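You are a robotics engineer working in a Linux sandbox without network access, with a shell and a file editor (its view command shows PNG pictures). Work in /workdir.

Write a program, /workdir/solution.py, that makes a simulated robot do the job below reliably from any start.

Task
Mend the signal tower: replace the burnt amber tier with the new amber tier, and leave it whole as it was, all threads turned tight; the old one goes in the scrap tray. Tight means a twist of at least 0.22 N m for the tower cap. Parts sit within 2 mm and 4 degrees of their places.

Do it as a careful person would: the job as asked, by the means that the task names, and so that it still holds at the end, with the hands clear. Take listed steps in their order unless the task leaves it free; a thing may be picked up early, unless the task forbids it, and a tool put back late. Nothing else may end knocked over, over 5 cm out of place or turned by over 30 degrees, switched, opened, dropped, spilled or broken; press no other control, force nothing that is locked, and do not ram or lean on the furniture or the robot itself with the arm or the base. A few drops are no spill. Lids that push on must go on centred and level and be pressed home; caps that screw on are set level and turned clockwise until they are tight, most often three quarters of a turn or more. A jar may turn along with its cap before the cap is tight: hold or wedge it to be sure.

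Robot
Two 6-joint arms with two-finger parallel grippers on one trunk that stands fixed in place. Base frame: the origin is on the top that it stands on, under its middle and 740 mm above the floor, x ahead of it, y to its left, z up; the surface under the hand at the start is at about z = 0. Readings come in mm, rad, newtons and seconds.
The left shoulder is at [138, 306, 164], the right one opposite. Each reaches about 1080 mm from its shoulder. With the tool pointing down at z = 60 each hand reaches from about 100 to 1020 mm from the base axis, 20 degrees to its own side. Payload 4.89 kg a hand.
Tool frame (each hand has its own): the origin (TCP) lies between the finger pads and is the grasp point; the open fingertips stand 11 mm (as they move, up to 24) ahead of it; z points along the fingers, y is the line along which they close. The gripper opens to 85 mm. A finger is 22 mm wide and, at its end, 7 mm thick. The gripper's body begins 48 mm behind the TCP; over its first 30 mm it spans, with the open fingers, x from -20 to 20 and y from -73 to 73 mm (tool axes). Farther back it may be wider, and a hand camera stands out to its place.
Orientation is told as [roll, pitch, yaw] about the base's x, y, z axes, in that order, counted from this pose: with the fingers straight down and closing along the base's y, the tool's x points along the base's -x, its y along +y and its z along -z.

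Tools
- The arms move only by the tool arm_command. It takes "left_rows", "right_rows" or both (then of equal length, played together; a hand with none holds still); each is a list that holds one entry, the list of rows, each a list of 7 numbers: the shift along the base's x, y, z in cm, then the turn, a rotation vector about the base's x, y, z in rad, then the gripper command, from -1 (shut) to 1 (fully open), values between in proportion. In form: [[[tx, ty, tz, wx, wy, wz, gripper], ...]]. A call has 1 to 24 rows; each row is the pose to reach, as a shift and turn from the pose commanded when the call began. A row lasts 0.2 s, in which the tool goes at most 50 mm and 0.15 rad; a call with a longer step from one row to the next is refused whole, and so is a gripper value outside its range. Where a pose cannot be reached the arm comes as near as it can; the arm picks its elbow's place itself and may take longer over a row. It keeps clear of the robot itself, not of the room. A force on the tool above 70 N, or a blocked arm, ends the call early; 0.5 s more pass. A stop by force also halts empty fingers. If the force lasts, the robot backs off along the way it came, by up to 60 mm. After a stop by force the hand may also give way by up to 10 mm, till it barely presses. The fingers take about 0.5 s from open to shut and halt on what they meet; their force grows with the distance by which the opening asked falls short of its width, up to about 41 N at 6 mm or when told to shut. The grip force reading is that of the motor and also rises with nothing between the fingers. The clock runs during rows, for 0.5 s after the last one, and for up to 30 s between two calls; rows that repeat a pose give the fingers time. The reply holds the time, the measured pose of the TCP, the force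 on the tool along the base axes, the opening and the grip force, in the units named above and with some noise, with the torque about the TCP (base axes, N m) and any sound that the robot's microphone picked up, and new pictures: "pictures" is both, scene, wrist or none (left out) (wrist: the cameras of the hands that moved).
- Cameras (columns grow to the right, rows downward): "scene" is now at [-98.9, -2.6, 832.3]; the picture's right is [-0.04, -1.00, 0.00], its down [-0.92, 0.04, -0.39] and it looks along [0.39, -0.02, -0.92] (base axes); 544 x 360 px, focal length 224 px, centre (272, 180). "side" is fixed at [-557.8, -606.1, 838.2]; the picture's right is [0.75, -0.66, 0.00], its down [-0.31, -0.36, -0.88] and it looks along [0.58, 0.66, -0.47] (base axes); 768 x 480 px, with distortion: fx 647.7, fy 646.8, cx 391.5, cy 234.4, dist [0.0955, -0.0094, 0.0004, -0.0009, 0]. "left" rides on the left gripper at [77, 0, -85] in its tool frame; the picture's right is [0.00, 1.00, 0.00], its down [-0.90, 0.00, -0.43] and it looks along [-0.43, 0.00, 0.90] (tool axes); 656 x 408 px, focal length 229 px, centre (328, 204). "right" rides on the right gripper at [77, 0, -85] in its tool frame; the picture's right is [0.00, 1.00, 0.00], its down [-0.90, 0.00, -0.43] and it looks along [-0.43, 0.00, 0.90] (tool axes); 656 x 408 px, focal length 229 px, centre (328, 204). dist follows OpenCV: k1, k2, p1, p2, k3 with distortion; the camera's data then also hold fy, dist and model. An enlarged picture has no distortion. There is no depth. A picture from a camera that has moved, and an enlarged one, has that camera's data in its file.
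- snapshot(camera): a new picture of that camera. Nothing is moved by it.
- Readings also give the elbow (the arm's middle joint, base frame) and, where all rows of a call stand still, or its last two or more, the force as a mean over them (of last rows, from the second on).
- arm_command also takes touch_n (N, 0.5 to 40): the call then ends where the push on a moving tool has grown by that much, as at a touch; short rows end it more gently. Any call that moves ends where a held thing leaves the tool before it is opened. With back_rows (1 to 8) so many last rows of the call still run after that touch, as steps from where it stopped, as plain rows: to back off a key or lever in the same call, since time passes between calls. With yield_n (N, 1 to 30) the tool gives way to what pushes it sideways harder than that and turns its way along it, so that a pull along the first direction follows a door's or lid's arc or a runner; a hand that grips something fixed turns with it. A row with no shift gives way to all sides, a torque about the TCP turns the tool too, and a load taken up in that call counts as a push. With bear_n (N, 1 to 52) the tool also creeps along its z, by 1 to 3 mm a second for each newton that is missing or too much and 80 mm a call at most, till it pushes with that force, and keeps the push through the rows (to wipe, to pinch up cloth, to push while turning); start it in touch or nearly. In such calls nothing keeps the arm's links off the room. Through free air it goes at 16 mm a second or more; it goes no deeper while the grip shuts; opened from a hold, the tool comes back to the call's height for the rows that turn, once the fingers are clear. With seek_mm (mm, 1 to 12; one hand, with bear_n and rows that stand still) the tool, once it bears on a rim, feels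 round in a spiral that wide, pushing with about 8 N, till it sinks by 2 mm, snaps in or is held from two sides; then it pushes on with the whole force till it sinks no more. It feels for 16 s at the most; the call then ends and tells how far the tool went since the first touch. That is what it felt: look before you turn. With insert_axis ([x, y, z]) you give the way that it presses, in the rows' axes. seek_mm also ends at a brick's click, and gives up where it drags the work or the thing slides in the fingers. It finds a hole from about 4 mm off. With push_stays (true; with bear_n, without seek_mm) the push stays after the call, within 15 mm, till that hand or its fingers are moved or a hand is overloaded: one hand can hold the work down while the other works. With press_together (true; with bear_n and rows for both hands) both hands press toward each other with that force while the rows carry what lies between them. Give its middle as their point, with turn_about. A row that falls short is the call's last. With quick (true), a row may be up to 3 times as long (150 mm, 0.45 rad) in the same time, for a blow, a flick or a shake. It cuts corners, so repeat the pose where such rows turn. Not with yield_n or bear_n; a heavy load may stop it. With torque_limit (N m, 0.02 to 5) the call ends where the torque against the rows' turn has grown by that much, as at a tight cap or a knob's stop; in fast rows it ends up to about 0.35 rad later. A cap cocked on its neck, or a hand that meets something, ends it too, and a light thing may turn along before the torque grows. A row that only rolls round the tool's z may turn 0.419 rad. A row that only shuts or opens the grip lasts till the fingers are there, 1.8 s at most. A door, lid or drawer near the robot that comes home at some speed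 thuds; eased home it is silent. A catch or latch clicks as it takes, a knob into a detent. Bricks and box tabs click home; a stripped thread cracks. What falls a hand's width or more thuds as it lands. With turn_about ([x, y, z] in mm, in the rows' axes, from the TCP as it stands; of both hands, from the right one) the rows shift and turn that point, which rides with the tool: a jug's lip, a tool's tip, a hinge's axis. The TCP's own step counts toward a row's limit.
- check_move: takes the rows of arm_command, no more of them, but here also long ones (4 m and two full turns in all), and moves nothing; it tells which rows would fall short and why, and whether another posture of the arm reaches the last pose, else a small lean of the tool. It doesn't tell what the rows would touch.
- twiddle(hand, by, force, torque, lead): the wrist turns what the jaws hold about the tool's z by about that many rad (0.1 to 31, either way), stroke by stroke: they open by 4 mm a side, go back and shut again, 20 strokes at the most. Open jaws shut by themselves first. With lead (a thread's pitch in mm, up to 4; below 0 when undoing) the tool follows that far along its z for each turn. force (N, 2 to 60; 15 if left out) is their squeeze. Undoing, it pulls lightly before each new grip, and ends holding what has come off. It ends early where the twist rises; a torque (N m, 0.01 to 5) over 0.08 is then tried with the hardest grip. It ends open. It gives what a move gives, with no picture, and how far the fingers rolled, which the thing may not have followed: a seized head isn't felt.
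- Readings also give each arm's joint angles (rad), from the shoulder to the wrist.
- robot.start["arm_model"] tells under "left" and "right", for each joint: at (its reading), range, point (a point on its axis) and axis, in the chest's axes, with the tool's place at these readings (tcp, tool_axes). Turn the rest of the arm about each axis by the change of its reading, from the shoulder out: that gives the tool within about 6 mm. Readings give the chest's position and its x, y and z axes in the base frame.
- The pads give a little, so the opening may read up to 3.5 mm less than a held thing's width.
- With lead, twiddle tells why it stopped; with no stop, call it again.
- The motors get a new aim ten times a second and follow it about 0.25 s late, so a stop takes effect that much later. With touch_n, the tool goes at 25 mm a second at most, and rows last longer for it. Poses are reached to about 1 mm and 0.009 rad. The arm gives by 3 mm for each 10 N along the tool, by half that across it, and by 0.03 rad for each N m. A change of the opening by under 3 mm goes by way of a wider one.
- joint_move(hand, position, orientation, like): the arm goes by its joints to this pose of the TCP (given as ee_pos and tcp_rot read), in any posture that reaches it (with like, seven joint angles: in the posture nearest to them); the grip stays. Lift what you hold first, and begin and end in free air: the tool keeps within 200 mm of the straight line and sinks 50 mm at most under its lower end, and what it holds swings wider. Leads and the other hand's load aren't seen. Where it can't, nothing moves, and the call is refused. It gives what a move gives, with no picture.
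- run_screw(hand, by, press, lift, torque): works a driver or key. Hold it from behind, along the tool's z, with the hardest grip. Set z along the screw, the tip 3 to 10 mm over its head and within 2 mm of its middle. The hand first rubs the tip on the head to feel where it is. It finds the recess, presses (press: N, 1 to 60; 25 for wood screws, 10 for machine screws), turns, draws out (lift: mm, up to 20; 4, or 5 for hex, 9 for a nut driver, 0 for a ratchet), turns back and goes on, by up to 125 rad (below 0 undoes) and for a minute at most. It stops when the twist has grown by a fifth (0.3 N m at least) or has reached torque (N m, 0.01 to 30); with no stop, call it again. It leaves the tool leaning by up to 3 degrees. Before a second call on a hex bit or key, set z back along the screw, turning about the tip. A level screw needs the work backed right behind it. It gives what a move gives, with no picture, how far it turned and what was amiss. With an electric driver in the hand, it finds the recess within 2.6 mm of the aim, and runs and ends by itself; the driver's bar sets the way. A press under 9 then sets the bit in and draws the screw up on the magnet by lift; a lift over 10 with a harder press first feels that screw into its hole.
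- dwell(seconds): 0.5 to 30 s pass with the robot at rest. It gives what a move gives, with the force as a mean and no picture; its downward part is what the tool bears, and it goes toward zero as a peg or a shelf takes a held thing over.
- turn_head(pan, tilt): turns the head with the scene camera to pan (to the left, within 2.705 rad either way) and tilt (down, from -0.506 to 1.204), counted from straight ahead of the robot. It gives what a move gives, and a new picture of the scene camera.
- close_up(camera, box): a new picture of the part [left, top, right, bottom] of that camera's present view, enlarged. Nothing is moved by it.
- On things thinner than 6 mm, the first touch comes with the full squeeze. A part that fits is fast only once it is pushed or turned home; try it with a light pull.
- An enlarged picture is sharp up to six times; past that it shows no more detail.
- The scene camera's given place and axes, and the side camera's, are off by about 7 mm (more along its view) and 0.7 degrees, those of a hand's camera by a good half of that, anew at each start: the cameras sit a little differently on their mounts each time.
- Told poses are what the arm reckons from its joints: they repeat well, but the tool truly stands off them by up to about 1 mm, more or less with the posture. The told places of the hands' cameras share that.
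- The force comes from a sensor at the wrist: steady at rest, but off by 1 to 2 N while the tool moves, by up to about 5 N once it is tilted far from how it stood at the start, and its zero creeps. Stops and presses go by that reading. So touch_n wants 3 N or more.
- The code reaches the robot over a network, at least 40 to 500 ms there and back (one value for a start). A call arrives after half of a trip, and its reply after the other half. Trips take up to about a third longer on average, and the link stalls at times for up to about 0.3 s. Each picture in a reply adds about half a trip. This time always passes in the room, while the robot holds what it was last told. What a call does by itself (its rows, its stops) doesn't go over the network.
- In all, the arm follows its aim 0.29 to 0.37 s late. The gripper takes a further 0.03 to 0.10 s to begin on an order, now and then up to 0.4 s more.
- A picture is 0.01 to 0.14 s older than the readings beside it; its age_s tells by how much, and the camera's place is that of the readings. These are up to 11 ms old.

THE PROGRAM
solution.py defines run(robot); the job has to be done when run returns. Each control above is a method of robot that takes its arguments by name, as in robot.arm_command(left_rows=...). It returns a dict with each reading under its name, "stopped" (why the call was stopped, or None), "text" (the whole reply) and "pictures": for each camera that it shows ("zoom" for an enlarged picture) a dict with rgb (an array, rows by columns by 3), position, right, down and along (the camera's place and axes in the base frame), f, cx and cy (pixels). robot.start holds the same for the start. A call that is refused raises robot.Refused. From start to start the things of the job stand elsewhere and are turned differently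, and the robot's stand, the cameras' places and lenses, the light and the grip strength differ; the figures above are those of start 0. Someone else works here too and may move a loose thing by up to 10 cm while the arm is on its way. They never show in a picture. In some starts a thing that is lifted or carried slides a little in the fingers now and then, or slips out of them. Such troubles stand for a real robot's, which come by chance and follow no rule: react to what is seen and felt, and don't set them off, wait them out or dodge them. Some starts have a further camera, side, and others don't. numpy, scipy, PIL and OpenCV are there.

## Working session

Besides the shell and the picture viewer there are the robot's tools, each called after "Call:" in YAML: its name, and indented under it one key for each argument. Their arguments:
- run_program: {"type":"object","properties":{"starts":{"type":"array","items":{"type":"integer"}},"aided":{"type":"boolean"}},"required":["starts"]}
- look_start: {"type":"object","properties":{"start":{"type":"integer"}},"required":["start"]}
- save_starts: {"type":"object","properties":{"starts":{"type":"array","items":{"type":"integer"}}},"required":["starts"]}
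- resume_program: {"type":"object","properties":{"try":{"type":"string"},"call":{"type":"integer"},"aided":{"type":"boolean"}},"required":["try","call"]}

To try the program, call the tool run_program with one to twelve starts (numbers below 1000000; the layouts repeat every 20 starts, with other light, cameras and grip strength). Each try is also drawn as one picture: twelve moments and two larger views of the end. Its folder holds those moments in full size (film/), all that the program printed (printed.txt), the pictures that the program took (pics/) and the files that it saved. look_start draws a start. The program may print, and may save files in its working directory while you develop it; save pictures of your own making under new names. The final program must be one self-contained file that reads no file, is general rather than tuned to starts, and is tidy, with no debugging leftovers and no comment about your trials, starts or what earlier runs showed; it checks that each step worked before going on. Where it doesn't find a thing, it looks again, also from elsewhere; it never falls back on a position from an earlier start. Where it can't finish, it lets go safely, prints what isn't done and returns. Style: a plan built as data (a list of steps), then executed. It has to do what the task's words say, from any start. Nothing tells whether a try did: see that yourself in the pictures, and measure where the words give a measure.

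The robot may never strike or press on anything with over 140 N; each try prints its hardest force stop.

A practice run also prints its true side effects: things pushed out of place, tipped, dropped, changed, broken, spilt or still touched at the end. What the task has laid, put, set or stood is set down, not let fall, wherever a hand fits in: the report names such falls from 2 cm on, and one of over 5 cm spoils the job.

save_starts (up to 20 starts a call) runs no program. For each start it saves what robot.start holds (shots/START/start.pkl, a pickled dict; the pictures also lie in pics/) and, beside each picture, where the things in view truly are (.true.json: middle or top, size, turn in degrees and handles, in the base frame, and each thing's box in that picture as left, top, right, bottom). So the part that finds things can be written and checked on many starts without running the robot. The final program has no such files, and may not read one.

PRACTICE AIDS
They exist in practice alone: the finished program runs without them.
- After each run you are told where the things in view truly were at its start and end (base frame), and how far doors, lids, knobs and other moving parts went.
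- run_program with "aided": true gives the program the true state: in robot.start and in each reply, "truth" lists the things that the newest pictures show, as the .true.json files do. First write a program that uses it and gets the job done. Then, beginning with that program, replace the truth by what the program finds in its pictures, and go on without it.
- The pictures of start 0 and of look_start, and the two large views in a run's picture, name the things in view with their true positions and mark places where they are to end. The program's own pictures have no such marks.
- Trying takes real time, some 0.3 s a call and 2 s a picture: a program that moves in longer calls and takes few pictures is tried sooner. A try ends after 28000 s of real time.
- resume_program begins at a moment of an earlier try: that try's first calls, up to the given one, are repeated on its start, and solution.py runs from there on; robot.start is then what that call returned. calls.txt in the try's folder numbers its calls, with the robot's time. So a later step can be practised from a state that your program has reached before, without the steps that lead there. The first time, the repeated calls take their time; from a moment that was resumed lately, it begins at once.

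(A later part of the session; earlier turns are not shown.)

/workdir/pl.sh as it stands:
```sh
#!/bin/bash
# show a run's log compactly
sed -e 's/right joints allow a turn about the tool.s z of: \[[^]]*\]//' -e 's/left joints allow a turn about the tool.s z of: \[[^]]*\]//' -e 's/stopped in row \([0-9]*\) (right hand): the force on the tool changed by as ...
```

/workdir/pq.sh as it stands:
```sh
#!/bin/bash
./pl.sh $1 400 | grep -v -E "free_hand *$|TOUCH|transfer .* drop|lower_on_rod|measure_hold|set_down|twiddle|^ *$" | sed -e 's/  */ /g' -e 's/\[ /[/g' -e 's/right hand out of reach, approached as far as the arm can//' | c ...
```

```bash
cd /workdir && ls runs | tail -3 && ./pq.sh 018_start0 190 | grep -v -E "sight .* True|^ *\[[0-9 t]*\] grasp|on_tower .* None"; echo; ./pq.sh 018_start2 190 | head -24
```

```text
017_start2
018_start0
018_start2
[7 t16] survey -> None ([260., 172.]), Tray(centre=[277.8, -90.8]), heading=(1.5689311819254597)), ([275.0, 150.0, 156.0], 0), [0.1, 0.3, 163. ], dtype=float32))
[15 t30] calibrate -> True ([275.4, 149.8]), [-5.6, 0.3, 3.1, 0.5, -5.1, -0.2]), ([275.0, 150.0, 156.0], 0))
[20 t39] find new tier -> None ([203.9, 267.3, 21. ]), ([205.0, 266.0, 21.0], 0))
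[20 t39] transfer cap lay_aside
 #48 arm_command [275.3 149.3 209.8] F [-0.2, 0.3, 0.3] gap 0.0 stopped in row 15 (right hand): the held thing left the tool; the commanded pose is now the measured one
Trouble with the red tier: the part slipped out of the fingers.
 [53 t186] on_tower red tier -> Match([275.8 150.1 127. ] ax [0. -1. 100.] ov 0.90 sup 1.72) ([275.0, 151.0, 127.0], 0)
 #63 arm_command [285.8 91.9 218.8] F [0.0, 0.3, 1.3] gap 70.3 heard: thud
=== DROPPED red tier r 59 z 219 lean -0.55 -> ([240.0, 104.0, 24.0], 90) radial 58
 [80 t230] turn_over red tier -> False 
 [81 t230] fetch red tier [[239.8, 104.1, 26.6]), (0.06776743308898325), 0.0]
Trouble with the red tier: the fingers met something over the red tier.
 [94 t257] turn_over red tier -> False 
 [95 t257] fetch red tier [[239.7, 104.4, 26.6]), (3.191438097650491), 0.0]
Trouble with the red tier: the fingers met something over the red tier.
 [109 t282] turn_over red tier -> False 
 [110 t282] fetch red tier [[239.3, 104.4, 26.6]), (0.2074499244515855), -0.25]
 [151 t368] turn_over red tier -> True 
 #161 arm_command [274.8 86.2 220. ] F [0.1, -0.4, 0.3] gap 0.0 heard: thud | stopped in row 14 (right hand): the held thing left the tool; the commanded pose is now the measured one
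Trouble with the red tier: the part slipped out of the fingers.
 #184 arm_command [250.3 94.9 213. ] F [-0.7, -0.7, 0.1] gap 69.9 heard: thud
=== DROPPED red tier r 60 z 213 lean -0.33 -> ([251.0, 65.0, 21.0], 180) radial 88
 [202 t453] turn_over red tier -> False 
 [203 t453] fetch red tier [[251. , 64.7, 45.1]), (1.3089969389957474), 0.0]
 [239 t522] turn_over red tier -> True 
 [261 t561] turn_over red tier -> True 
=== DROPPED red tier r 42 z 211 lean -0.28 -> ([299.0, 37.0, 21.0], 0) radial 115
 #296 arm_command [224.9 142.1 217.9] F [0.3, -0.3, 0.3] gap 0.0 heard: thud | stopped in row 6 (right hand): the held thing left the tool; the commanded pose is now the measured one
Trouble with the red tier: the part slipped out of the fingers.
 [335 t645] turn_over red tier -> False 
 [367 t645] fetch red tier [[54.3, 292.1, 44.8]), (1.3089969389957465), -0.25]
 [407 t723] turn_over red tier -> True 
 [429 t763] turn_over red tier -> True 
=== DROPPED red tier r 57 z 209 lean -0.65 -> ([45.0, 119.0, 25.0], 90) radial 232
[447 t792] transfer red tier lay_aside
Trouble with the red tier: the place is out of the arm's reach.
 [534 t842] turn_over red tier -> False 
 [535 t842] fetch red tier [[45.6, 118.4, 27. ]), (-0.41165103037060735), 0.0]
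 #544 arm_command [45.4 118.4 218.1] F [-0.3, 0.8, -0.2] gap 0.0 heard: thud | stopped in row 7 (right hand): the held thing left the tool; the commanded pose is now the measured one
Trouble with the red tier: the part slipped out of the fingers.
 [568 t884] turn_over red tier -> False 
 [571 t884] fetch red tier [[29.7, 83.1, 26.5]), (4.155478926149893), -0.25]
 [610 t961] turn_over red tier -> True 
=== DROPPED burnt tier r 69 z 207 lean -0.57 -> ([299.0, 75.0, 21.0], 0) radial 78
 #664 arm_command [229.3 202.8 217.8] F [-1.1, -0.4, -0.3] gap 70.3 heard: thud
=== DROPPED burnt tier r 71 z 217 lean 0.75 -> ([47.0, 121.0, 21.0], 180) radial 230
[668 t1062] transfer burnt tier scrap
 [686 t1092] turn_over burnt tier -> False 
 [687 t1092] fetch burnt tier [[46.9, 120.7, 45.1]), (0.2617993877991496), 0.0]
 #694 arm_command [46.5 120.7 212.9] F [0.2, -0.3, -0.1] gap 0.0 stopped in row 6 (right hand): the held thing left the tool; the commanded pose is now the measured one
Trouble with the burnt tier: the part slipped out of the fingers.
 [710 t1130] turn_over burnt tier -> False 
 [711 t1130] fetch burnt tier [[41.3, 148.1, 45.1]), (0.0), 0.0]
 [747 t1199] turn_over burnt tier -> True 
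 [771 t1242] turn_over burnt tier -> True 
 [795 t1278] lies_in_tray burnt tier -> True (Tray(centre=[278.1, -109. ]), heading=(1.5677035978209877)), ([279.0, -109.0, 25.0], 0))
 #809 arm_command [351.8 131.1 218.5] F [0.4, -0.7, 1.4] gap 70.8 heard: thud
=== DROPPED new tier r 78 z 219 lean -0.72 -> ([327.0, 162.0, 27.0], 80) radial 53
 [832 t1341] turn_over new tier -> False 
 [833 t1341] fetch new tier [[331.4, 160.4, 27.1]), (-0.13523949340224384), 0.0]
 [875 t1428] turn_over new tier -> True 
=== DROPPED new tier r 43 z 211 lean -0.53 -> ([-42.0, 297.0, 25.0], 90) radial 350
[894 t1458] transfer new tier stack
 [916 t1487] turn_over new tier -> False 
 [917 t1487] fetch new tier [[-41.9, 297.4, 26.7]), (1.5388517202417766), 0.0]
 [956 t1568] turn_over new tier -> True 
 [980 t1615] on_tower new tier -> Match([275.9 149.9 91.3] ax [0. 0. 100.] ov 0.86 sup 1.60) ([276.0, 150.0, 91.0], 0)
[980 t1615] transfer red tier stack
 [1003 t1658] on_tower red tier -> Match([275.8 150. 127.4] ax [0. -1. 100.] ov 0.94 sup 1.73) ([275.0, 150.0, 127.0], 0)
[1003 t1658] transfer cap screw_on
 [1033 t1802] prove_twist cap -> 0.410 
 [1038 t1810] on_tower cap -> Match([275.1 149.6 156.3] ax [1. -0. 100.] ov 0.91 sup 0.79) ([275.0, 150.0, 156.0], 0)
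The cap bears a twist of 0.41 N m.
[1038 t1810] inspect 
 [1041 t1814] lies_in_tray burnt tier -> True (Tray(centre=[278.4, -109.1]), heading=(1.5618426460519956)), ([279.0, -109.0, 25.0], 0))
The tower is mended and the burnt tier is in the scrap tray.
end 1042 1815.8 short 126

[7 t19] survey -> None ([248., 4.]), Tray(centre=[230.1, -244.4]), heading=(1.5715931811985095)), ([225.0, 0.0, 156.0], 0), [0.1, 0.3, 138.4], dtype=float32))
[15 t37] calibrate -> True ([226. , 0.5]), [0.5, 2.7, 0.8, 2.3, -2.3, -2.1]), ([225.0, 0.0, 156.0], 0))
[20 t49] find new tier -> None ([238.7, 92.5, 21. ]), ([236.0, 89.0, 21.0], 0))
[20 t49] transfer cap lay_aside
 [41 t184] grasp red tier ([226. 0.5 151. ], 0.000, 0.000) 49.600
 #48 arm_command [234.4 11.3 218.2] F [0.0, 1.5, 0.2] gap 70.7 heard: thud
=== DROPPED red tier r 14 z 218 lean -0.47 -> ([388.0, 88.0, 24.0], 90) radial 184
 [56 t215] on_tower red tier -> None ([388.0, 88.0, 24.0], 90)
 [67 t237] sight red tier [397.9 89.6] -> True ([389.1, 89. , 23.7]), [99., -13., 0.]), 'z 100 yaw 0.00', ([388.0, 88.0, 24.0], 90))
 [68 t237] turn_over red tier -> False 
 [69 t237] fetch red tier [[389.1, 89. , 25.7]), (-0.12849579920277376), 0.0]
 [70 t241] grasp red tier [[389.1, 89. , 25.7]), (-0.12849579920277376), 0.0]
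 [89 t286] sight red tier [520.5 -330. ] -> True ([520.9, -329.1, 24.1]), [0., -100., 0.]), 'z 100 yaw -0.00', ([520.0, -329.0, 24.0], 90))
 [92 t290] grasp red tier ([520.9 -333.6 26.8], -1.568, 0.960) 49.600
 [106 t328] turn_over red tier -> True 
 [111 t336] sight red tier [521. -328.9] -> True ([521.4, -328.5, 21.1]), [0., 0., 100.]), 'z 100 yaw -0.00', ([520.0, -329.0, 21.0], 0))
 [112 t336] grasp red tier [[521.4, -328.5, 45.1]), (0.0), 0.0] 49.600
 #119 arm_command [263.5 17.5 219.4] F [0.0, 1.2, 0.0] gap 70.7 heard: thud
 #120 arm_command [263.5 17.5 219.4] F [0.0, 1.2, 0.3] gap 72.9 heard: thud, thud
=== DROPPED red tier r 41 z 220 lean -0.54 -> ([-2847.0, -717.0, -715.0], 90) radial 3156
 [127 t369] on_tower red tier -> None ([-3581.0, -696.0, -715.0], 90)
 [147 t410] sight red tier [392.8 282.8] -> False ([268.3, 28.7, 198.6]), [-20., -47., 86.]), 'z 100 yaw 0.26', ([-3581.0, -696.0, -715.0], 90))
Trouble with the red tier: the red tier is nowhere to be seen.
 [159 t436] on_tower red tier -> None ([-3581.0, -696.0, -715.0], 90)
```

```bash
cd /workdir && cat core.py tail.py > solution.py && python3 -c "import solution" && cp core.py core_v4.py
```

```text
(no output)
```

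Call:
run_program:
  starts: [100,101,102,103,104,105,106,107,108,109]

```text
start 100: the program ran to its end; ended at 474 s after 163 calls; force stops 0; side effects: none; picture: runs/019_start100/film.png
truly, at the start (base frame, mm): green tier middle [275.0, 150.0, 55.0], turned -90.0 degrees; new amber tier middle [205.0, 266.0, 21.0], turned -96.0 degrees; red tier middle [275.0, 150.0, 127.0], turned -90.0 degrees; tower cap middle [275.0, 150.0, 156.0], turned -90.0 degrees; burnt amber tier middle [275.0, 150.0, 91.0], turned -90.0 degrees; scrap tray top [280.0, -100.0, 4.0], turned -90.0 degrees; leaflet middle [451.0, 282.0, 133.0], turned -98.0 degrees; scrap tray middle [280.0, -100.0, 18.0], turned -90.0 degrees; parts bin middle [600.0, 740.0, 63.0], turned -92.0 degrees
truly, at the end (base frame, mm): green tier middle [275.0, 150.0, 55.0], turned -91.0 degrees; new amber tier middle [275.0, 150.0, 91.0], turned -96.0 degrees; red tier middle [275.0, 151.0, 127.0], turned -105.0 degrees; tower cap middle [275.0, 150.0, 156.0], turned 121.0 degrees; burnt amber tier middle [280.0, -100.0, 25.0], turned -90.0 degrees; scrap tray top [280.0, -100.0, 4.0], turned -90.0 degrees; scrap tray middle [280.0, -100.0, 18.0], turned -90.0 degrees
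)
  [90 t250] lower_on_rod new tier 91.000 0.000
      #93 arm_command [275.3 150.8 115.3] F [0.4, -0.6, 0.2] gap 49.3 stopped in row 13 (right hand): the force on the tool changed by as much as was asked; the commanded pose now lies on the row's line, as far along as the tool got
  [100 t274] on_tower new tier -> Match([275.7 150.5  91.1] ax [ -0.   0. 100.] ov 0.89 sup 1.60) None
[100 t274] transfer red tier stack
  [105 t279] sight red tier [205.1  50.5] -> True (array([205.2,  50.1,  21.1]), array([  0.,   0., 100.]), 'z 100 yaw 1.05', None)
  [106 t279] grasp red tier [array([205.2,  50.1,  45.1]), np.float64(0.7853981633974483), 0.0] 49.600
  [113 t291] measure_hold red tier -> None ('off', array([ -0.2,  -0.8, -24.9]), 'lean 0.00', 'at', array([281.8, 194.9, 188.4]), None)
  [114 t295] lower_on_rod red tier 127.000 0.000
      #117 arm_command [275.5 150.9 151.6] F [0.3, -0.1, 0.6] gap 49.9 stopped in row 15 (right hand): the force on the tool changed by as much as was asked; the commanded pose now lies on the row's line, as far along as the tool got
  [124 t318] on_tower red tier -> Match([275.5 150.6 127. ] ax [ -0.  -1. 100.] ov 0.94 sup 1.72) None
[124 t318] transfer cap screw_on
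  [130 t327] sight cap [425. -35.] -> True (array([425.4, -34.7,   8.1]), array([  0.,   0., 100.]), 'z 100 yaw -0.00', None)
  [131 t327] grasp cap [array([425.4, -34.7,  23. ]), np.float64(0.0), 0.0] 49.700
  [139 t343] measure_hold cap -> None ('off', array([ -0.2,  -0.4, -15.3]), 'lean 0.00', 'at', array([281.8, 194.6, 176.1]), None)
  [140 t347] lower_on_rod cap 159.000 0.000
      #141 arm_command [275.4 150.3 174.2] F [0.6, -0.3, 0.7] gap 49.9 stopped in row 19 (right hand): the force on the tool changed by as much as was asked; the commanded pose now lies on the row's line, as far along as the tool got
      #146 twiddle [275.  150.  173.2] F [0.0, 0.4, 0.2] gap 73.9 fingers rolled: 15.708 | strokes: 6
      #147 twiddle [274.9 150.  173.3] F [0.1, -0.3, -0.2] gap 74.4 fingers rolled: 1.798 | strokes: 3 | stopped: the twist at the wrist rose to the torque asked for
  [154 t462] prove_twist cap -> 0.390 
  [159 t467] on_tower cap -> Match([275.5 150.2 156.1] ax [ -0.  -0. 100.] ov 0.97 sup 0.88) None
The cap bears a twist of 0.39 N m.
[159 t467] inspect 
  [162 t472] lies_in_tray burnt tier -> True (Tray(centre=array([ 279.4, -100.1]), heading=np.float64(1.570674087700862)), None)
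The tower is mended and the burnt tier is in the scrap tray.
end 163 474.4 short 6

start 101: the program ran to its end; ended at 470 s after 150 calls; force stops 0; side effects: none; picture: runs/019_start101/film.png
truly, at the start (base frame, mm): green tier middle [275.0, 0.0, 55.0], turned -90.0 degrees; new amber tier middle [248.0, 193.0, 21.0], turned 41.0 degrees; red tier middle [275.0, 0.0, 127.0], turned -90.0 degrees; tower cap middle [275.0, 0.0, 156.0], turned -90.0 degrees; burnt amber tier middle [275.0, 0.0, 91.0], turned -90.0 degrees; scrap tray top [280.0, -250.0, 4.0], turned -90.0 degrees; leaflet middle [531.0, 243.0, 133.0], turned -71.0 degrees
truly, at the end (base frame, mm): green tier middle [275.0, 0.0, 55.0], turned -90.0 degrees; new amber tier middle [275.0, 0.0, 91.0], turned 40.0 degrees; red tier middle [275.0, 0.0, 127.0], turned -90.0 degrees; tower cap middle [275.0, 0.0, 156.0], turned 72.0 degrees; burnt amber tier middle [280.0, -248.0, 25.0], turned -90.0 degrees; scrap tray top [280.0, -250.0, 4.0], turned -90.0 degrees; scrap tray middle [280.0, -250.0, 18.0], turned -90.0 degrees
0.9]), array([  0.,   0., 100.]), 'z 100 yaw 0.00', None)
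  [98 t278] grasp red tier [array([355.7, 110.3,  44.9]), np.float64(0.0), 0.0] 49.600
  [104 t292] measure_hold red tier -> None ('off', array([  0.2,   0. , -23.6]), 'lean 0.00', 'at', array([294.9,  41. , 189.2]), None)
  [105 t295] lower_on_rod red tier 127.000 0.000
      #106 arm_command [275.2   0.8 198.2] F [0.6, -0.9, -1.1] gap 48.4 stopped in row 19 (right hand): the force on the tool changed by as much as was asked; the commanded pose now lies on the row's line, as far along as the tool got
      #107 arm_command [275.8  -0.3 151.1] F [-0.4, 0.9, 1.1] gap 48.4 the right tool went since the first touch: [0.8, -0.8, 0.2] | stopped in row 4 (right hand): it sank and bears again, or is held from two sides; the commanded pose is now the measured one
      #108 arm_command [275.8  -0.3 151.1] F [-0.4, 0.9, 0.5] gap 48.4 stopped in row 4 (right hand): the force on the tool changed by as much as was asked; the commanded pose now lies on the row's line, as far along as the tool got
  [115 t320] on_tower red tier -> Match([275.5   0.4 126.9] ax [ -0.  -0. 100.] ov 0.94 sup 1.71) None
[115 t320] transfer cap screw_on
  [120 t327] sight cap [400.3 -49.5] -> True (array([400.9, -48.6,   8.3]), array([  0.,   0., 100.]), 'z 100 yaw 0.26', None)
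  [121 t327] grasp cap [array([400.9, -48.6,  23. ]), np.float64(0.26179938779914913), 0.0] 49.700
  [128 t340] measure_hold cap -> None ('off', array([ -0. ,   0.4, -14.9]), 'lean 0.00', 'at', array([319.8,  -2.4, 176.2]), None)
  [129 t342] lower_on_rod cap 159.000 0.000
      #130 arm_command [274.9   0.2 174.5] F [0.0, 0.0, 0.9] gap 50.1 stopped in row 20 (right hand): the force on the tool changed by as much as was asked; the commanded pose now lies on the row's line, as far along as the tool got
      #135 twiddle [274.8   0.2 171.9] F [0.6, 0.2, -0.5] gap 74.0 fingers rolled: 15.882 | strokes: 6
      #136 twiddle [275.2   0.1 171.8] F [-0.2, -0.1, 0.1] gap 73.2 fingers rolled: 1.414 | strokes: 3 | stopped: the twist at the wrist rose to the torque asked for
  [141 t456] prove_twist cap -> 0.490 
  [146 t463] on_tower cap -> Match([275.    0.7 156. ] ax [  0.   0. 100.] ov 0.97 sup 0.90) None
The cap bears a twist of 0.49 N m.
[146 t463] inspect 
  [149 t467] lies_in_tray burnt tier -> True (Tray(centre=array([ 279.4, -248.9]), heading=np.float64(1.568728648524559)), None)
The tower is mended and the burnt tier is in the scrap tray.
end 150 469.6 short 1

start 102: the program ran to its end; ended at 487 s after 161 calls; force stops 0; side effects: none; picture: runs/019_start102/film.png
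truly, at the start (base frame, mm): green tier middle [225.0, 0.0, 55.0], turned -90.0 degrees; new amber tier middle [236.0, 89.0, 21.0], turned -57.0 degrees; red tier middle [225.0, 0.0, 127.0], turned -90.0 degrees; tower cap middle [225.0, 0.0, 156.0], turned -90.0 degrees; burnt amber tier middle [225.0, 0.0, 91.0], turned -90.0 degrees; scrap tray top [230.0, -250.0, 4.0], turned -90.0 degrees; leaflet middle [501.0, 150.0, 133.0], turned -81.0 degrees
truly, at the end (base frame, mm): green tier middle [225.0, 0.0, 55.0], turned -90.0 degrees; new amber tier middle [226.0, 0.0, 91.0], turned -57.0 degrees; red tier middle [225.0, 0.0, 127.0], turned -111.0 degrees; tower cap middle [225.0, 0.0, 156.0], turned 90.0 degrees; burnt amber tier middle [230.0, -250.0, 25.0], turned -90.0 degrees; scrap tray top [230.0, -250.0, 4.0], turned -90.0 degrees; scrap tray middle [230.0, -250.0, 18.0], turned -90.0 degrees
), None)
  [90 t267] lower_on_rod new tier 91.000 0.000
      #93 arm_command [224.8  -0.4 115.5] F [-0.2, -0.3, 0.1] gap 48.7 stopped in row 13 (right hand): the force on the tool changed by as much as was asked; the commanded pose now lies on the row's line, as far along as the tool got
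  [100 t290] on_tower new tier -> Match([225.1  -1.   91.3] ax [  0.   0. 100.] ov 0.90 sup 1.59) None
[100 t290] transfer red tier stack
  [105 t296] sight red tier [205.2 195.5] -> True (array([204.7, 195.1,  20.7]), array([  0.,   0., 100.]), 'z 100 yaw -0.00', None)
  [106 t296] grasp red tier [array([204.7, 195.1,  44.7]), np.float64(0.0), 0.0] 49.600
  [113 t311] measure_hold red tier -> None ('off', array([  0.4,   0.4, -24.1]), 'lean 0.00', 'at', array([247.4,  38.5, 188.8]), None)
  [114 t314] lower_on_rod red tier 127.000 0.000
      #117 arm_command [224.7  -0.4 151. ] F [-0.1, 0.3, -0.3] gap 49.6 stopped in row 13 (right hand): the force on the tool changed by as much as was asked; the commanded pose now lies on the row's line, as far along as the tool got
  [124 t335] on_tower red tier -> Match([225.1  -1.  126.7] ax [ -0.  -0. 100.] ov 0.94 sup 1.73) None
[124 t335] transfer cap screw_on
  [129 t342] sight cap [330.4 -84.3] -> True (array([329.8, -84.8,   8.1]), array([  0.,   0., 100.]), 'z 100 yaw -0.00', None)
  [130 t342] grasp cap [array([329.8, -84.8,  23. ]), np.float64(0.0), 0.0] 49.700
  [137 t356] measure_hold cap -> None ('off', array([ -0.1,  -0.5, -14.8]), 'lean 0.00', 'at', array([265.5, -20.1, 176.3]), None)
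  [138 t359] lower_on_rod cap 159.000 0.000
      #139 arm_command [225.1  -0.  173.8] F [-0.4, 0.1, -0.2] gap 49.3 stopped in row 20 (right hand): the force on the tool changed by as much as was asked; the commanded pose now lies on the row's line, as far along as the tool got
      #144 twiddle [225.4  -0.1 172.8] F [-0.1, 0.2, -0.4] gap 72.8 fingers rolled: 15.882 | strokes: 6
      #145 twiddle [226.    0.3 173.1] F [0.0, -0.3, -1.0] gap 72.8 fingers rolled: 1.833 | strokes: 3 | stopped: the twist at the wrist rose to the torque asked for
  [152 t473] prove_twist cap -> 0.830 
  [157 t480] on_tower cap -> Match([225.   -0.5 156. ] ax [  0.   0. 100.] ov 0.97 sup 0.88) None
The cap bears a twist of 0.83 N m.
[157 t480] inspect 
  [160 t484] lies_in_tray burnt tier -> True (Tray(centre=array([ 229.2, -250.7]), heading=np.float64(1.570772092028977)), None)
The tower is mended and the burnt tier is in the scrap tray.
end 161 486.8 short 1

start 103: the program ran to its end; ended at 528 s after 204 calls; force stops 0; side effects: none; picture: runs/019_start103/film.png
truly, at the start (base frame, mm): green tier middle [225.0, 50.0, 55.0], turned -90.0 degrees; new amber tier middle [299.0, 138.0, 21.0], turned -170.0 degrees; red tier middle [225.0, 50.0, 127.0], turned -90.0 degrees; tower cap middle [225.0, 50.0, 156.0], turned -90.0 degrees; burnt amber tier middle [225.0, 50.0, 91.0], turned -90.0 degrees; scrap tray top [230.0, -200.0, 4.0], turned -90.0 degrees; leaflet middle [504.0, 231.0, 133.0], turned -109.0 degrees
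truly, at the end (base frame, mm): green tier middle [225.0, 50.0, 55.0], turned -90.0 degrees; new amber tier middle [225.0, 50.0, 91.0], turned -170.0 degrees; red tier middle [225.0, 50.0, 127.0], turned 12.0 degrees; tower cap middle [225.0, 50.0, 156.0], turned 91.0 degrees; burnt amber tier middle [230.0, -200.0, 25.0], turned -90.0 degrees; scrap tray top [230.0, -200.0, 4.0], turned -90.0 degrees; scrap tray middle [230.0, -200.0, 18.0], turned -90.0 degrees
  0.]), 'z 100 yaw 0.00', None)
    [135 t321] grasp red tier ([104.7 242.2  26.8], 0.257, 0.960) 49.600
    [143 t340] set_down [100.3 241.1] 0.257 -0.611
      #145 arm_command [ 97.  240.   24.8] F [0.9, -0.1, 1.5] gap 48.8 stopped in row 14 (right hand): the force on the tool changed by as much as was asked; the commanded pose now lies on the row's line, as far along as the tool got
  [149 t351] turn_over red tier -> True 
  [152 t353] sight red tier [100.  240.8] -> True (array([ 99.1, 240.9,  20.2]), array([  0.,   0., 100.]), 'z 100 yaw 0.00', None)
  [153 t353] grasp red tier [array([ 99.1, 240.9,  44.2]), np.float64(0.0), 0.0] 49.600
  [160 t366] measure_hold red tier -> None ('off', array([ -0.1,   0.1, -24.3]), 'lean 0.00', 'at', array([267.5,  39.4, 188.6]), None)
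  [161 t368] lower_on_rod red tier 127.000 0.000
      #164 arm_command [224.7  50.1 150.8] F [1.4, -0.6, 1.4] gap 50.1 stopped in row 13 (right hand): the force on the tool changed by as much as was asked; the commanded pose now lies on the row's line, as far along as the tool got
  [169 t383] on_tower red tier -> Match([224.9  49.9 126.6] ax [  0.   0. 100.] ov 0.89 sup 1.72) None
[169 t383] transfer cap screw_on
  [174 t388] sight cap [330.2 -34.6] -> True (array([329.3, -34.4,   7.8]), array([  0.,   0., 100.]), 'z 100 yaw 0.00', None)
  [175 t388] grasp cap [array([329.3, -34.4,  23. ]), np.float64(0.0), 0.0] 49.700
  [182 t401] measure_hold cap -> None ('off', array([ -0.3,   0.3, -21.9]), 'lean 0.00', 'at', array([267.6,  40.2, 169.4]), None)
  [183 t402] lower_on_rod cap 159.000 0.000
      #184 arm_command [224.6  50.1 181.1] F [0.1, -0.6, 0.3] gap 49.1 stopped in row 20 (right hand): the force on the tool changed by as much as was asked; the commanded pose now lies on the row's line, as far along as the tool got
      #189 twiddle [225.1  50.2 173.8] F [0.2, -1.0, -0.2] gap 72.8 fingers rolled: 15.708 | strokes: 6
      #190 twiddle [224.9  50.  173.9] F [-0.1, -1.2, -0.5] gap 72.4 fingers rolled: 1.833 | strokes: 3 | stopped: the twist at the wrist rose to the torque asked for
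  [195 t515] prove_twist cap -> 0.560 
  [200 t522] on_tower cap -> Match([224.4  50.2 155.7] ax [  0.   0. 100.] ov 0.97 sup 0.90) None
The cap bears a twist of 0.56 N m.
[200 t522] inspect 
  [203 t526] lies_in_tray burnt tier -> True (Tray(centre=array([ 228.6, -199.9]), heading=np.float64(1.572430958167156)), None)
The tower is mended and the burnt tier is in the scrap tray.
end 204 527.8 short 2

start 104: the program ran to its end; ended at 604 s after 245 calls; force stops 0; side effects: none; picture: runs/019_start104/film.png
truly, at the start (base frame, mm): green tier middle [225.0, 100.0, 55.0], turned -90.0 degrees; new amber tier middle [8.0, 255.0, 21.0], turned 149.0 degrees; red tier middle [225.0, 100.0, 127.0], turned -90.0 degrees; tower cap middle [225.0, 100.0, 156.0], turned -90.0 degrees; burnt amber tier middle [225.0, 100.0, 91.0], turned -90.0 degrees; scrap tray top [230.0, -150.0, 4.0], turned -90.0 degrees; leaflet middle [537.0, 288.0, 133.0], turned -91.0 degrees
truly, at the end (base frame, mm): green tier middle [225.0, 100.0, 55.0], turned -90.0 degrees; new amber tier middle [225.0, 100.0, 91.0], turned 114.0 degrees; red tier middle [225.0, 100.0, 127.0], turned -90.0 degrees; tower cap middle [225.0, 100.0, 156.0], turned 90.0 degrees; burnt amber tier middle [230.0, -150.0, 25.0], turned -90.0 degrees; scrap tray top [230.0, -150.0, 4.0], turned -90.0 degrees; scrap tray middle [230.0, -150.0, 18.0], turned -90.0 degrees
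8.9]), None)
  [177 t401] lower_on_rod new tier 91.000 0.000
      #180 arm_command [225.4 100.4 115.4] F [-0.3, 0.5, 0.8] gap 49.2 stopped in row 14 (right hand): the force on the tool changed by as much as was asked; the commanded pose now lies on the row's line, as far along as the tool got
  [187 t423] on_tower new tier -> Match([225.  100.6  91.2] ax [ -0.   0. 100.] ov 0.90 sup 1.59) None
[187 t423] transfer red tier stack
  [192 t428] sight red tier [330.6  15.3] -> True (array([330.9,  15.8,  20.7]), array([  0.,   0., 100.]), 'z 100 yaw -0.00', None)
  [193 t428] grasp red tier [array([330.9,  15.8,  44.7]), np.float64(0.0), 0.0] 49.600
  [199 t439] measure_hold red tier -> None ('off', array([ -0.2,   0.4, -24.2]), 'lean 0.00', 'at', array([267.7,  86.1, 189.1]), None)
  [200 t441] lower_on_rod red tier 127.000 0.000
      #203 arm_command [225.3 100.3 151. ] F [-0.7, -0.4, 1.2] gap 48.4 stopped in row 14 (right hand): the force on the tool changed by as much as was asked; the commanded pose now lies on the row's line, as far along as the tool got
  [210 t459] on_tower red tier -> Match([225.3 101.  126.7] ax [  0.   0. 100.] ov 0.94 sup 1.73) None
[210 t459] transfer cap screw_on
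  [215 t464] sight cap [235. 235.] -> True (array([235.5, 235.5,   8. ]), array([  0.,   0., 100.]), 'z 100 yaw 0.00', None)
  [216 t464] grasp cap [array([235.5, 235.5,  23. ]), np.float64(0.0), 0.0] 49.700
  [223 t477] measure_hold cap -> None ('off', array([ -0. ,   0.7, -22.1]), 'lean -0.02', 'at', array([267.8,  86.8, 169. ]), None)
  [224 t480] lower_on_rod cap 159.000 -0.021
      #225 arm_command [224.9  99.9 183.5] F [-0.1, 0.1, 0.9] gap 48.8 stopped in row 18 (right hand): the force on the tool changed by as much as was asked; the commanded pose now lies on the row's line, as far along as the tool got
      #230 twiddle [224.9 100.2 172.6] F [0.1, 0.2, 0.5] gap 73.2 fingers rolled: 15.708 | strokes: 6
      #231 twiddle [224.7  99.8 172.9] F [-0.2, 0.1, 0.5] gap 73.2 fingers rolled: 1.85 | strokes: 3 | stopped: the twist at the wrist rose to the torque asked for
  [236 t591] prove_twist cap -> 0.560 
  [241 t598] on_tower cap -> Match([225.2 100.5 155.8] ax [ -0.   0. 100.] ov 0.97 sup 0.87) None
The cap bears a twist of 0.56 N m.
[241 t598] inspect 
  [244 t602] lies_in_tray burnt tier -> True (Tray(centre=array([ 229.7, -150.3]), heading=np.float64(1.5675962724290573)), None)
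The tower is mended and the burnt tier is in the scrap tray.
end 245 603.9 short 7

start 105: the program ran to its end; ended at 448 s after 153 calls; force stops 0; side effects: none; picture: runs/019_start105/film.png
truly, at the start (base frame, mm): green tier middle [325.0, 100.0, 55.0], turned -90.0 degrees; new amber tier middle [266.0, -10.0, 21.0], turned -42.0 degrees; red tier middle [325.0, 100.0, 127.0], turned -90.0 degrees; tower cap middle [325.0, 100.0, 156.0], turned -90.0 degrees; burnt amber tier middle [325.0, 100.0, 91.0], turned -90.0 degrees; scrap tray top [330.0, -150.0, 4.0], turned -90.0 degrees; leaflet middle [611.0, 337.0, 133.0], turned -70.0 degrees; scrap tray middle [330.0, -150.0, 18.0], turned -90.0 degrees
truly, at the end (base frame, mm): green tier middle [325.0, 100.0, 55.0], turned -90.0 degrees; new amber tier middle [326.0, 100.0, 91.0], turned 18.0 degrees; red tier middle [326.0, 100.0, 127.0], turned -90.0 degrees; tower cap middle [325.0, 100.0, 156.0], turned 145.0 degrees; burnt amber tier middle [330.0, -149.0, 25.0], turned -90.0 degrees; scrap tray top [330.0, -150.0, 4.0], turned -90.0 degrees; scrap tray middle [330.0, -150.0, 18.0], turned -90.0 degrees
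 188.2]), None)
  [82 t241] lower_on_rod new tier 91.000 0.000
      #85 arm_command [324.9  99.7 115.8] F [-0.7, 0.3, 1.1] gap 50.0 stopped in row 14 (right hand): the force on the tool changed by as much as was asked; the commanded pose now lies on the row's line, as far along as the tool got
  [92 t262] on_tower new tier -> Match([325.7 100.3  91.4] ax [  0.  -0. 100.] ov 0.78 sup 1.74) None
[92 t262] transfer red tier stack
  [97 t267] sight red tier [240.5 205. ] -> True (array([240.7, 205.7,  21.1]), array([  0.,   0., 100.]), 'z 100 yaw 0.00', None)
  [98 t267] grasp red tier [array([240.7, 205.7,  45.1]), np.float64(0.0), 0.0] 49.600
  [104 t278] measure_hold red tier -> None ('off', array([ -0.4,   0.9, -24.2]), 'lean 0.00', 'at', array([365.3,  80.5, 188.5]), None)
  [105 t280] lower_on_rod red tier 127.000 0.000
      #108 arm_command [325.7  99.8 150.9] F [-0.6, 0.3, 1.1] gap 48.3 stopped in row 12 (right hand): the force on the tool changed by as much as was asked; the commanded pose now lies on the row's line, as far along as the tool got
  [115 t299] on_tower red tier -> Match([326.1 100.2 126.9] ax [  0.   0. 100.] ov 0.90 sup 1.72) None
[115 t299] transfer cap screw_on
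  [120 t304] sight cap [460.1 110.2] -> True (array([461.8, 111.8,   8.1]), array([  0.,   0., 100.]), 'z 100 yaw -0.52', None)
  [121 t304] grasp cap [array([461.8, 111.8,  23. ]), np.float64(-0.52), 0.0] 49.700
  [128 t317] measure_hold cap -> None ('off', array([  0.6,   0.7, -14.6]), 'lean 0.00', 'at', array([370. ,  92.9, 176.2]), None)
  [129 t319] lower_on_rod cap 159.000 0.000
      #130 arm_command [324.7 100.1 174.3] F [-0.4, 1.2, 1.2] gap 50.0 stopped in row 20 (right hand): the force on the tool changed by as much as was asked; the commanded pose now lies on the row's line, as far along as the tool got
      #135 twiddle [324.7  99.9 172.8] F [-0.3, 0.9, 0.3] gap 73.8 fingers rolled: 15.882 | strokes: 6
      #136 twiddle [324.9 100.  173.2] F [-0.6, 1.4, 0.3] gap 73.5 fingers rolled: 1.396 | strokes: 3 | stopped: the twist at the wrist rose to the torque asked for
  [144 t435] prove_twist cap -> 0.480 
  [149 t442] on_tower cap -> Match([325.4 100.6 156.1] ax [ -0.   0. 100.] ov 0.97 sup 0.89) None
The cap bears a twist of 0.48 N m.
[149 t442] inspect 
  [152 t446] lies_in_tray burnt tier -> True (Tray(centre=array([ 329.9, -149.7]), heading=np.float64(1.5693905772134982)), None)
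The tower is mended and the burnt tier is in the scrap tray.
end 153 447.7 short 2

start 106: the program ran to its end; ended at 496 s after 177 calls; force stops 0; side effects: none; picture: runs/019_start106/film.png
truly, at the start (base frame, mm): green tier middle [325.0, 150.0, 55.0], turned -90.0 degrees; new amber tier middle [280.0, 45.0, 21.0], turned -57.0 degrees; red tier middle [325.0, 150.0, 127.0], turned -90.0 degrees; tower cap middle [325.0, 150.0, 156.0], turned -90.0 degrees; burnt amber tier middle [325.0, 150.0, 91.0], turned -90.0 degrees; scrap tray top [330.0, -100.0, 4.0], turned -90.0 degrees; leaflet middle [596.0, 384.0, 133.0], turned -81.0 degrees; scrap tray middle [330.0, -100.0, 18.0], turned -90.0 degrees
truly, at the end (base frame, mm): green tier middle [325.0, 150.0, 55.0], turned -90.0 degrees; new amber tier middle [325.0, 150.0, 91.0], turned 1.0 degrees; red tier middle [325.0, 150.0, 127.0], turned -90.0 degrees; tower cap middle [325.0, 150.0, 156.0], turned 80.0 degrees; burnt amber tier middle [331.0, -100.0, 25.0], turned -90.0 degrees; scrap tray top [330.0, -100.0, 4.0], turned -90.0 degrees; scrap tray middle [330.0, -100.0, 18.0], turned -90.0 degrees
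g as the tool got
      #108 arm_command [325.7 149.2 121.1] F [0.3, 0.7, 0.4] gap 48.5 the right tool went since the first touch: [0.3, -1.2, 0.2] | stopped in row 4 (right hand): it sank and bears again, or is held from two sides; the commanded pose is now the measured one
  [115 t305] on_tower new tier -> Match([324.7 149.2  91. ] ax [  0.  -0. 100.] ov 0.89 sup 1.60) None
[115 t305] transfer red tier stack
  [120 t312] sight red tier [219.6 235.2] -> True (array([219.4, 234.8,  20.8]), array([  0.,   0., 100.]), 'z 100 yaw 0.00', None)
  [121 t312] grasp red tier [array([219.4, 234.8,  44.8]), np.float64(0.0), 0.0] 49.600
  [127 t323] measure_hold red tier -> None ('off', array([ -0.1,  -0.4, -23.8]), 'lean 0.00', 'at', array([353.3, 114.2, 189. ]), None)
  [128 t326] lower_on_rod red tier 127.000 0.000
      #131 arm_command [324.4 149.8 150.8] F [-0.8, -0.4, 0.6] gap 48.5 stopped in row 13 (right hand): the force on the tool changed by as much as was asked; the commanded pose now lies on the row's line, as far along as the tool got
  [138 t346] on_tower red tier -> Match([324.2 149.7 126.8] ax [ -0.   0. 100.] ov 0.90 sup 1.72) None
[138 t346] transfer cap screw_on
  [143 t353] sight cap [449.8 100.5] -> True (array([448.9, 100.1,   8. ]), array([  0.,   0., 100.]), 'z 100 yaw 0.27', None)
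  [144 t353] grasp cap [array([448.9, 100.1,  23. ]), np.float64(0.26179938779914913), 0.0] 49.700
  [151 t365] measure_hold cap -> None ('off', array([ -0.2,  -0.6, -15.4]), 'lean 0.00', 'at', array([369. , 142.9, 175.7]), None)
  [152 t367] lower_on_rod cap 159.000 0.000
      #153 arm_command [324.7 149.9 174.3] F [-0.3, -0.4, 0.1] gap 50.0 stopped in row 21 (right hand): the force on the tool changed by as much as was asked; the commanded pose now lies on the row's line, as far along as the tool got
      #158 twiddle [325.1 149.3 172.3] F [-0.3, 0.7, -0.3] gap 74.0 fingers rolled: 15.882 | strokes: 6
      #159 twiddle [325.2 149.7 172.4] F [0.0, 0.2, -0.4] gap 74.0 fingers rolled: 1.431 | strokes: 3 | stopped: the twist at the wrist rose to the torque asked for
  [168 t483] prove_twist cap -> 0.340 
  [173 t490] on_tower cap -> Match([324.3 149.7 156.1] ax [ -1.   0. 100.] ov 0.97 sup 0.87) None
The cap bears a twist of 0.34 N m.
[173 t490] inspect 
  [176 t494] lies_in_tray burnt tier -> True (Tray(centre=array([ 328.6, -100.4]), heading=np.float64(1.5690358441562997)), None)
The tower is mended and the burnt tier is in the scrap tray.
end 177 495.5 short 1

start 107: the program ran to its end; ended at 438 s after 148 calls; force stops 0; side effects: none; picture: runs/019_start107/film.png
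truly, at the start (base frame, mm): green tier middle [275.0, 0.0, 55.0], turned -90.0 degrees; new amber tier middle [210.0, 211.0, 21.0], turned 34.0 degrees; red tier middle [275.0, 0.0, 127.0], turned -90.0 degrees; tower cap middle [275.0, 0.0, 156.0], turned -90.0 degrees; burnt amber tier middle [275.0, 0.0, 91.0], turned -90.0 degrees; scrap tray top [280.0, -250.0, 4.0], turned -90.0 degrees; leaflet middle [527.0, 230.0, 133.0], turned -99.0 degrees
truly, at the end (base frame, mm): green tier middle [275.0, 0.0, 55.0], turned -90.0 degrees; new amber tier middle [275.0, 0.0, 91.0], turned 33.0 degrees; red tier middle [275.0, 0.0, 127.0], turned -90.0 degrees; tower cap middle [275.0, 0.0, 156.0], turned 87.0 degrees; burnt amber tier middle [280.0, -251.0, 25.0], turned -90.0 degrees; scrap tray top [280.0, -250.0, 4.0], turned -90.0 degrees; scrap tray middle [280.0, -250.0, 18.0], turned -90.0 degrees
2, 189.2]), None)
  [82 t241] lower_on_rod new tier 91.000 0.000
      #85 arm_command [275.3   0.2 115.6] F [-0.7, 0.2, 1.0] gap 48.9 stopped in row 14 (right hand): the force on the tool changed by as much as was asked; the commanded pose now lies on the row's line, as far along as the tool got
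  [90 t259] on_tower new tier -> Match([274.9  -0.4  91.5] ax [ -0.  -0. 100.] ov 0.88 sup 1.63) None
[90 t259] transfer red tier stack
  [95 t264] sight red tier [290.  135.2] -> True (array([290. , 134.4,  20.9]), array([  0.,   0., 100.]), 'z 100 yaw 0.00', None)
  [96 t264] grasp red tier [array([290. , 134.4,  44.9]), np.float64(0.0), 0.0] 49.600
  [103 t276] measure_hold red tier -> None ('off', array([  0.1,  -0.8, -23.9]), 'lean 0.00', 'at', array([320.4,  -5.2, 188.8]), None)
  [104 t278] lower_on_rod red tier 127.000 0.000
      #107 arm_command [275.    0.2 150.6] F [-0.7, 0.2, 1.2] gap 48.3 stopped in row 13 (right hand): the force on the tool changed by as much as was asked; the commanded pose now lies on the row's line, as far along as the tool got
  [112 t294] on_tower red tier -> Match([275.1  -0.6 126.9] ax [ -0.  -0. 100.] ov 0.90 sup 1.73) None
[112 t294] transfer cap screw_on
  [117 t300] sight cap [385.3 -80.1] -> True (array([385.5, -80.3,   8.2]), array([  0.,   0., 100.]), 'z 100 yaw -0.00', None)
  [118 t300] grasp cap [array([385.5, -80.3,  23. ]), np.float64(0.0), 0.0] 49.700
  [125 t312] measure_hold cap -> None ('off', array([ -0.3,  -0.6, -14.7]), 'lean 0.00', 'at', array([319.7,  -5.1, 175.9]), None)
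  [126 t314] lower_on_rod cap 159.000 0.000
      #127 arm_command [275.1   0.2 173.8] F [-0.4, 0.0, 1.2] gap 49.2 stopped in row 19 (right hand): the force on the tool changed by as much as was asked; the commanded pose now lies on the row's line, as far along as the tool got
      #132 twiddle [275.    0.2 172.5] F [-0.1, 0.6, 0.9] gap 72.9 fingers rolled: 15.882 | strokes: 6
      #133 twiddle [275.5   0.4 172.7] F [0.8, -0.3, 0.8] gap 72.9 fingers rolled: 1.815 | strokes: 3 | stopped: the twist at the wrist rose to the torque asked for
  [139 t426] prove_twist cap -> 0.520 
  [144 t432] on_tower cap -> Match([275.1  -0.7 156. ] ax [ -0.  -0. 100.] ov 0.97 sup 0.87) None
The cap bears a twist of 0.52 N m.
[144 t432] inspect 
  [147 t436] lies_in_tray burnt tier -> True (Tray(centre=array([ 280.2, -250.6]), heading=np.float64(1.5657031643681745)), None)
The tower is mended and the burnt tier is in the scrap tray.
end 148 438.1 short 2

start 108: the program ran to its end; ended at 446 s after 151 calls; force stops 0; side effects: none; picture: runs/019_start108/film.png
truly, at the start (base frame, mm): green tier middle [325.0, 50.0, 55.0], turned -90.0 degrees; new amber tier middle [485.0, 244.0, 21.0], turned 87.0 degrees; red tier middle [325.0, 50.0, 127.0], turned -90.0 degrees; tower cap middle [325.0, 50.0, 156.0], turned -90.0 degrees; burnt amber tier middle [325.0, 50.0, 91.0], turned -90.0 degrees; scrap tray top [330.0, -200.0, 4.0], turned -90.0 degrees; leaflet middle [654.0, 254.0, 133.0], turned -85.0 degrees; scrap tray middle [330.0, -200.0, 18.0], turned -90.0 degrees
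truly, at the end (base frame, mm): green tier middle [325.0, 50.0, 55.0], turned -90.0 degrees; new amber tier middle [324.0, 50.0, 91.0], turned 88.0 degrees; red tier middle [325.0, 50.0, 127.0], turned -90.0 degrees; tower cap middle [325.0, 50.0, 156.0], turned 63.0 degrees; burnt amber tier middle [330.0, -199.0, 25.0], turned -90.0 degrees; scrap tray top [330.0, -200.0, 4.0], turned -90.0 degrees; scrap tray middle [330.0, -200.0, 18.0], turned -90.0 degrees
lower_on_rod new tier 91.000 0.000
      #85 arm_command [324.1  49.8 115.3] F [0.1, -0.3, 0.6] gap 48.8 stopped in row 13 (right hand): the force on the tool changed by as much as was asked; the commanded pose now lies on the row's line, as far along as the tool got
  [92 t262] on_tower new tier -> Match([323.8  50.   91.1] ax [  0.   0. 100.] ov 0.84 sup 1.73) None
[92 t262] transfer red tier stack
  [97 t268] sight red tier [440. 120.] -> True (array([440.4, 120.4,  20.4]), array([  0.,   0., 100.]), 'z 100 yaw -0.26', None)
  [98 t268] grasp red tier [array([440.4, 120.4,  44.4]), np.float64(-0.2639999999999998), 0.0] 49.600
  [104 t280] measure_hold red tier -> None ('off', array([  0.5,   0.6, -24.5]), 'lean 0.00', 'at', array([360.3,  78.3, 189.3]), None)
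  [105 t282] lower_on_rod red tier 127.000 0.000
      #108 arm_command [324.1  50.3 151.3] F [0.3, 0.2, 0.9] gap 48.3 stopped in row 14 (right hand): the force on the tool changed by as much as was asked; the commanded pose now lies on the row's line, as far along as the tool got
  [115 t302] on_tower red tier -> Match([324.4  50.4 126.7] ax [ -0.  -0. 100.] ov 0.94 sup 1.73) None
[115 t302] transfer cap screw_on
  [120 t306] sight cap [445.2 -10.2] -> True (array([444.6,  -9.9,   7.9]), array([  0.,   0., 100.]), 'z 100 yaw 0.26', None)
  [121 t306] grasp cap [array([444.6,  -9.9,  23. ]), np.float64(0.26179938779914913), 0.0] 49.700
  [128 t319] measure_hold cap -> None ('off', array([ -0.5,  -0.1, -15.6]), 'lean 0.00', 'at', array([367.9,  40.1, 175.5]), None)
  [129 t322] lower_on_rod cap 159.000 0.000
      #130 arm_command [324.8  50.  173.9] F [-0.8, -1.0, 0.1] gap 49.6 stopped in row 19 (right hand): the force on the tool changed by as much as was asked; the commanded pose now lies on the row's line, as far along as the tool got
      #135 twiddle [325.3  49.8 171.9] F [-0.4, 0.7, 0.2] gap 73.6 fingers rolled: 15.882 | strokes: 6
      #136 twiddle [325.3  50.  172.9] F [-0.7, -0.1, 0.2] gap 72.8 fingers rolled: 1.85 | strokes: 3 | stopped: the twist at the wrist rose to the torque asked for
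  [142 t434] prove_twist cap -> 0.650 
  [147 t440] on_tower cap -> Match([324.5  50.2 155.7] ax [ -0.  -0. 100.] ov 0.97 sup 0.87) None
The cap bears a twist of 0.65 N m.
[147 t440] inspect 
  [150 t444] lies_in_tray burnt tier -> True (Tray(centre=array([ 328.6, -199. ]), heading=np.float64(1.5709770605708029)), None)
The tower is mended and the burnt tier is in the scrap tray.
end 151 446.2 short 1

start 109: the program ran to its end; ended at 491 s after 170 calls; force stops 0; side effects: none; picture: runs/019_start109/film.png
truly, at the start (base frame, mm): green tier middle [275.0, 100.0, 55.0], turned -90.0 degrees; new amber tier middle [401.0, 186.0, 21.0], turned -132.0 degrees; red tier middle [275.0, 100.0, 127.0], turned -90.0 degrees; tower cap middle [275.0, 100.0, 156.0], turned -90.0 degrees; burnt amber tier middle [275.0, 100.0, 91.0], turned -90.0 degrees; scrap tray top [280.0, -150.0, 4.0], turned -90.0 degrees; leaflet middle [608.0, 293.0, 133.0], turned -86.0 degrees
truly, at the end (base frame, mm): green tier middle [275.0, 100.0, 55.0], turned -90.0 degrees; new amber tier middle [275.0, 100.0, 91.0], turned -127.0 degrees; red tier middle [275.0, 100.0, 127.0], turned -90.0 degrees; tower cap middle [275.0, 100.0, 156.0], turned 176.0 degrees; burnt amber tier middle [280.0, -150.0, 25.0], turned -90.0 degrees; scrap tray top [280.0, -150.0, 4.0], turned -90.0 degrees; scrap tray middle [280.0, -150.0, 18.0], turned -90.0 degrees
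 on_tower new tier -> Match([274.9  99.1  91.2] ax [  0.  -0. 100.] ov 0.89 sup 1.61) None
[95 t274] transfer red tier stack
  [100 t280] sight red tier [380.2  15.1] -> True (array([380.3,  14.3,  20.9]), array([  0.,   0., 100.]), 'z 100 yaw 0.00', None)
  [101 t280] grasp red tier [array([380.3,  14.3,  44.9]), np.float64(0.0), 0.0] 49.600
  [108 t293] measure_hold red tier -> None ('off', array([ -0. ,  -0.8, -24.3]), 'lean 0.00', 'at', array([318.2,  87.6, 188.9]), None)
  [109 t296] lower_on_rod red tier 127.000 0.000
      #112 arm_command [275.5 100.4 151.1] F [0.2, 0.3, 0.7] gap 48.3 stopped in row 14 (right hand): the force on the tool changed by as much as was asked; the commanded pose now lies on the row's line, as far along as the tool got
  [117 t313] on_tower red tier -> Match([275.2  99.9 126.7] ax [ -0.  -0. 100.] ov 0.94 sup 1.72) None
[117 t313] transfer cap screw_on
  [122 t319] sight cap [204.9 214.9] -> True (array([204.8, 214.4,   8.4]), array([  0.,   0., 100.]), 'z 100 yaw 0.00', None)
  [123 t319] grasp cap [array([204.8, 214.4,  23. ]), np.float64(0.0), 0.0] 49.700
Trouble with the cap: the fingers did not close on the part.
  [127 t329] free_hand 
  [138 t346] sight cap [204.8 214.4] -> True (array([271.7, 194.8,   8.2]), array([  0.,   0., 100.]), 'z 100 yaw -1.31', None)
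  [139 t346] grasp cap [array([271.7, 194.8,  23. ]), np.float64(-1.3110000000000002), 0.0] 49.700
  [146 t360] measure_hold cap -> None ('off', array([ -0. ,  -0.7, -14.7]), 'lean 0.00', 'at', array([317.9,  86.9, 176. ]), None)
  [147 t362] lower_on_rod cap 159.000 0.000
      #148 arm_command [275.   99.8 174.3] F [0.5, 0.5, 0.5] gap 49.6 stopped in row 19 (right hand): the force on the tool changed by as much as was asked; the commanded pose now lies on the row's line, as far along as the tool got
      #153 twiddle [274.4 100.2 172.1] F [0.6, 0.4, 0.2] gap 73.6 fingers rolled: 15.882 | strokes: 6
      #154 twiddle [274.8  99.8 172.6] F [0.1, 0.1, 0.8] gap 73.9 fingers rolled: 1.885 | strokes: 3 | stopped: the twist at the wrist rose to the torque asked for
  [161 t477] prove_twist cap -> 0.540 
  [166 t485] on_tower cap -> Match([275.   99.3 156. ] ax [ -0.   0. 100.] ov 0.97 sup 0.88) None
The cap bears a twist of 0.54 N m.
[166 t485] inspect 
  [169 t489] lies_in_tray burnt tier -> True (Tray(centre=array([ 279.2, -149.9]), heading=np.float64(1.5718277846245252)), None)
The tower is mended and the burnt tier is in the scrap tray.
end 170 491.2 short 4
```

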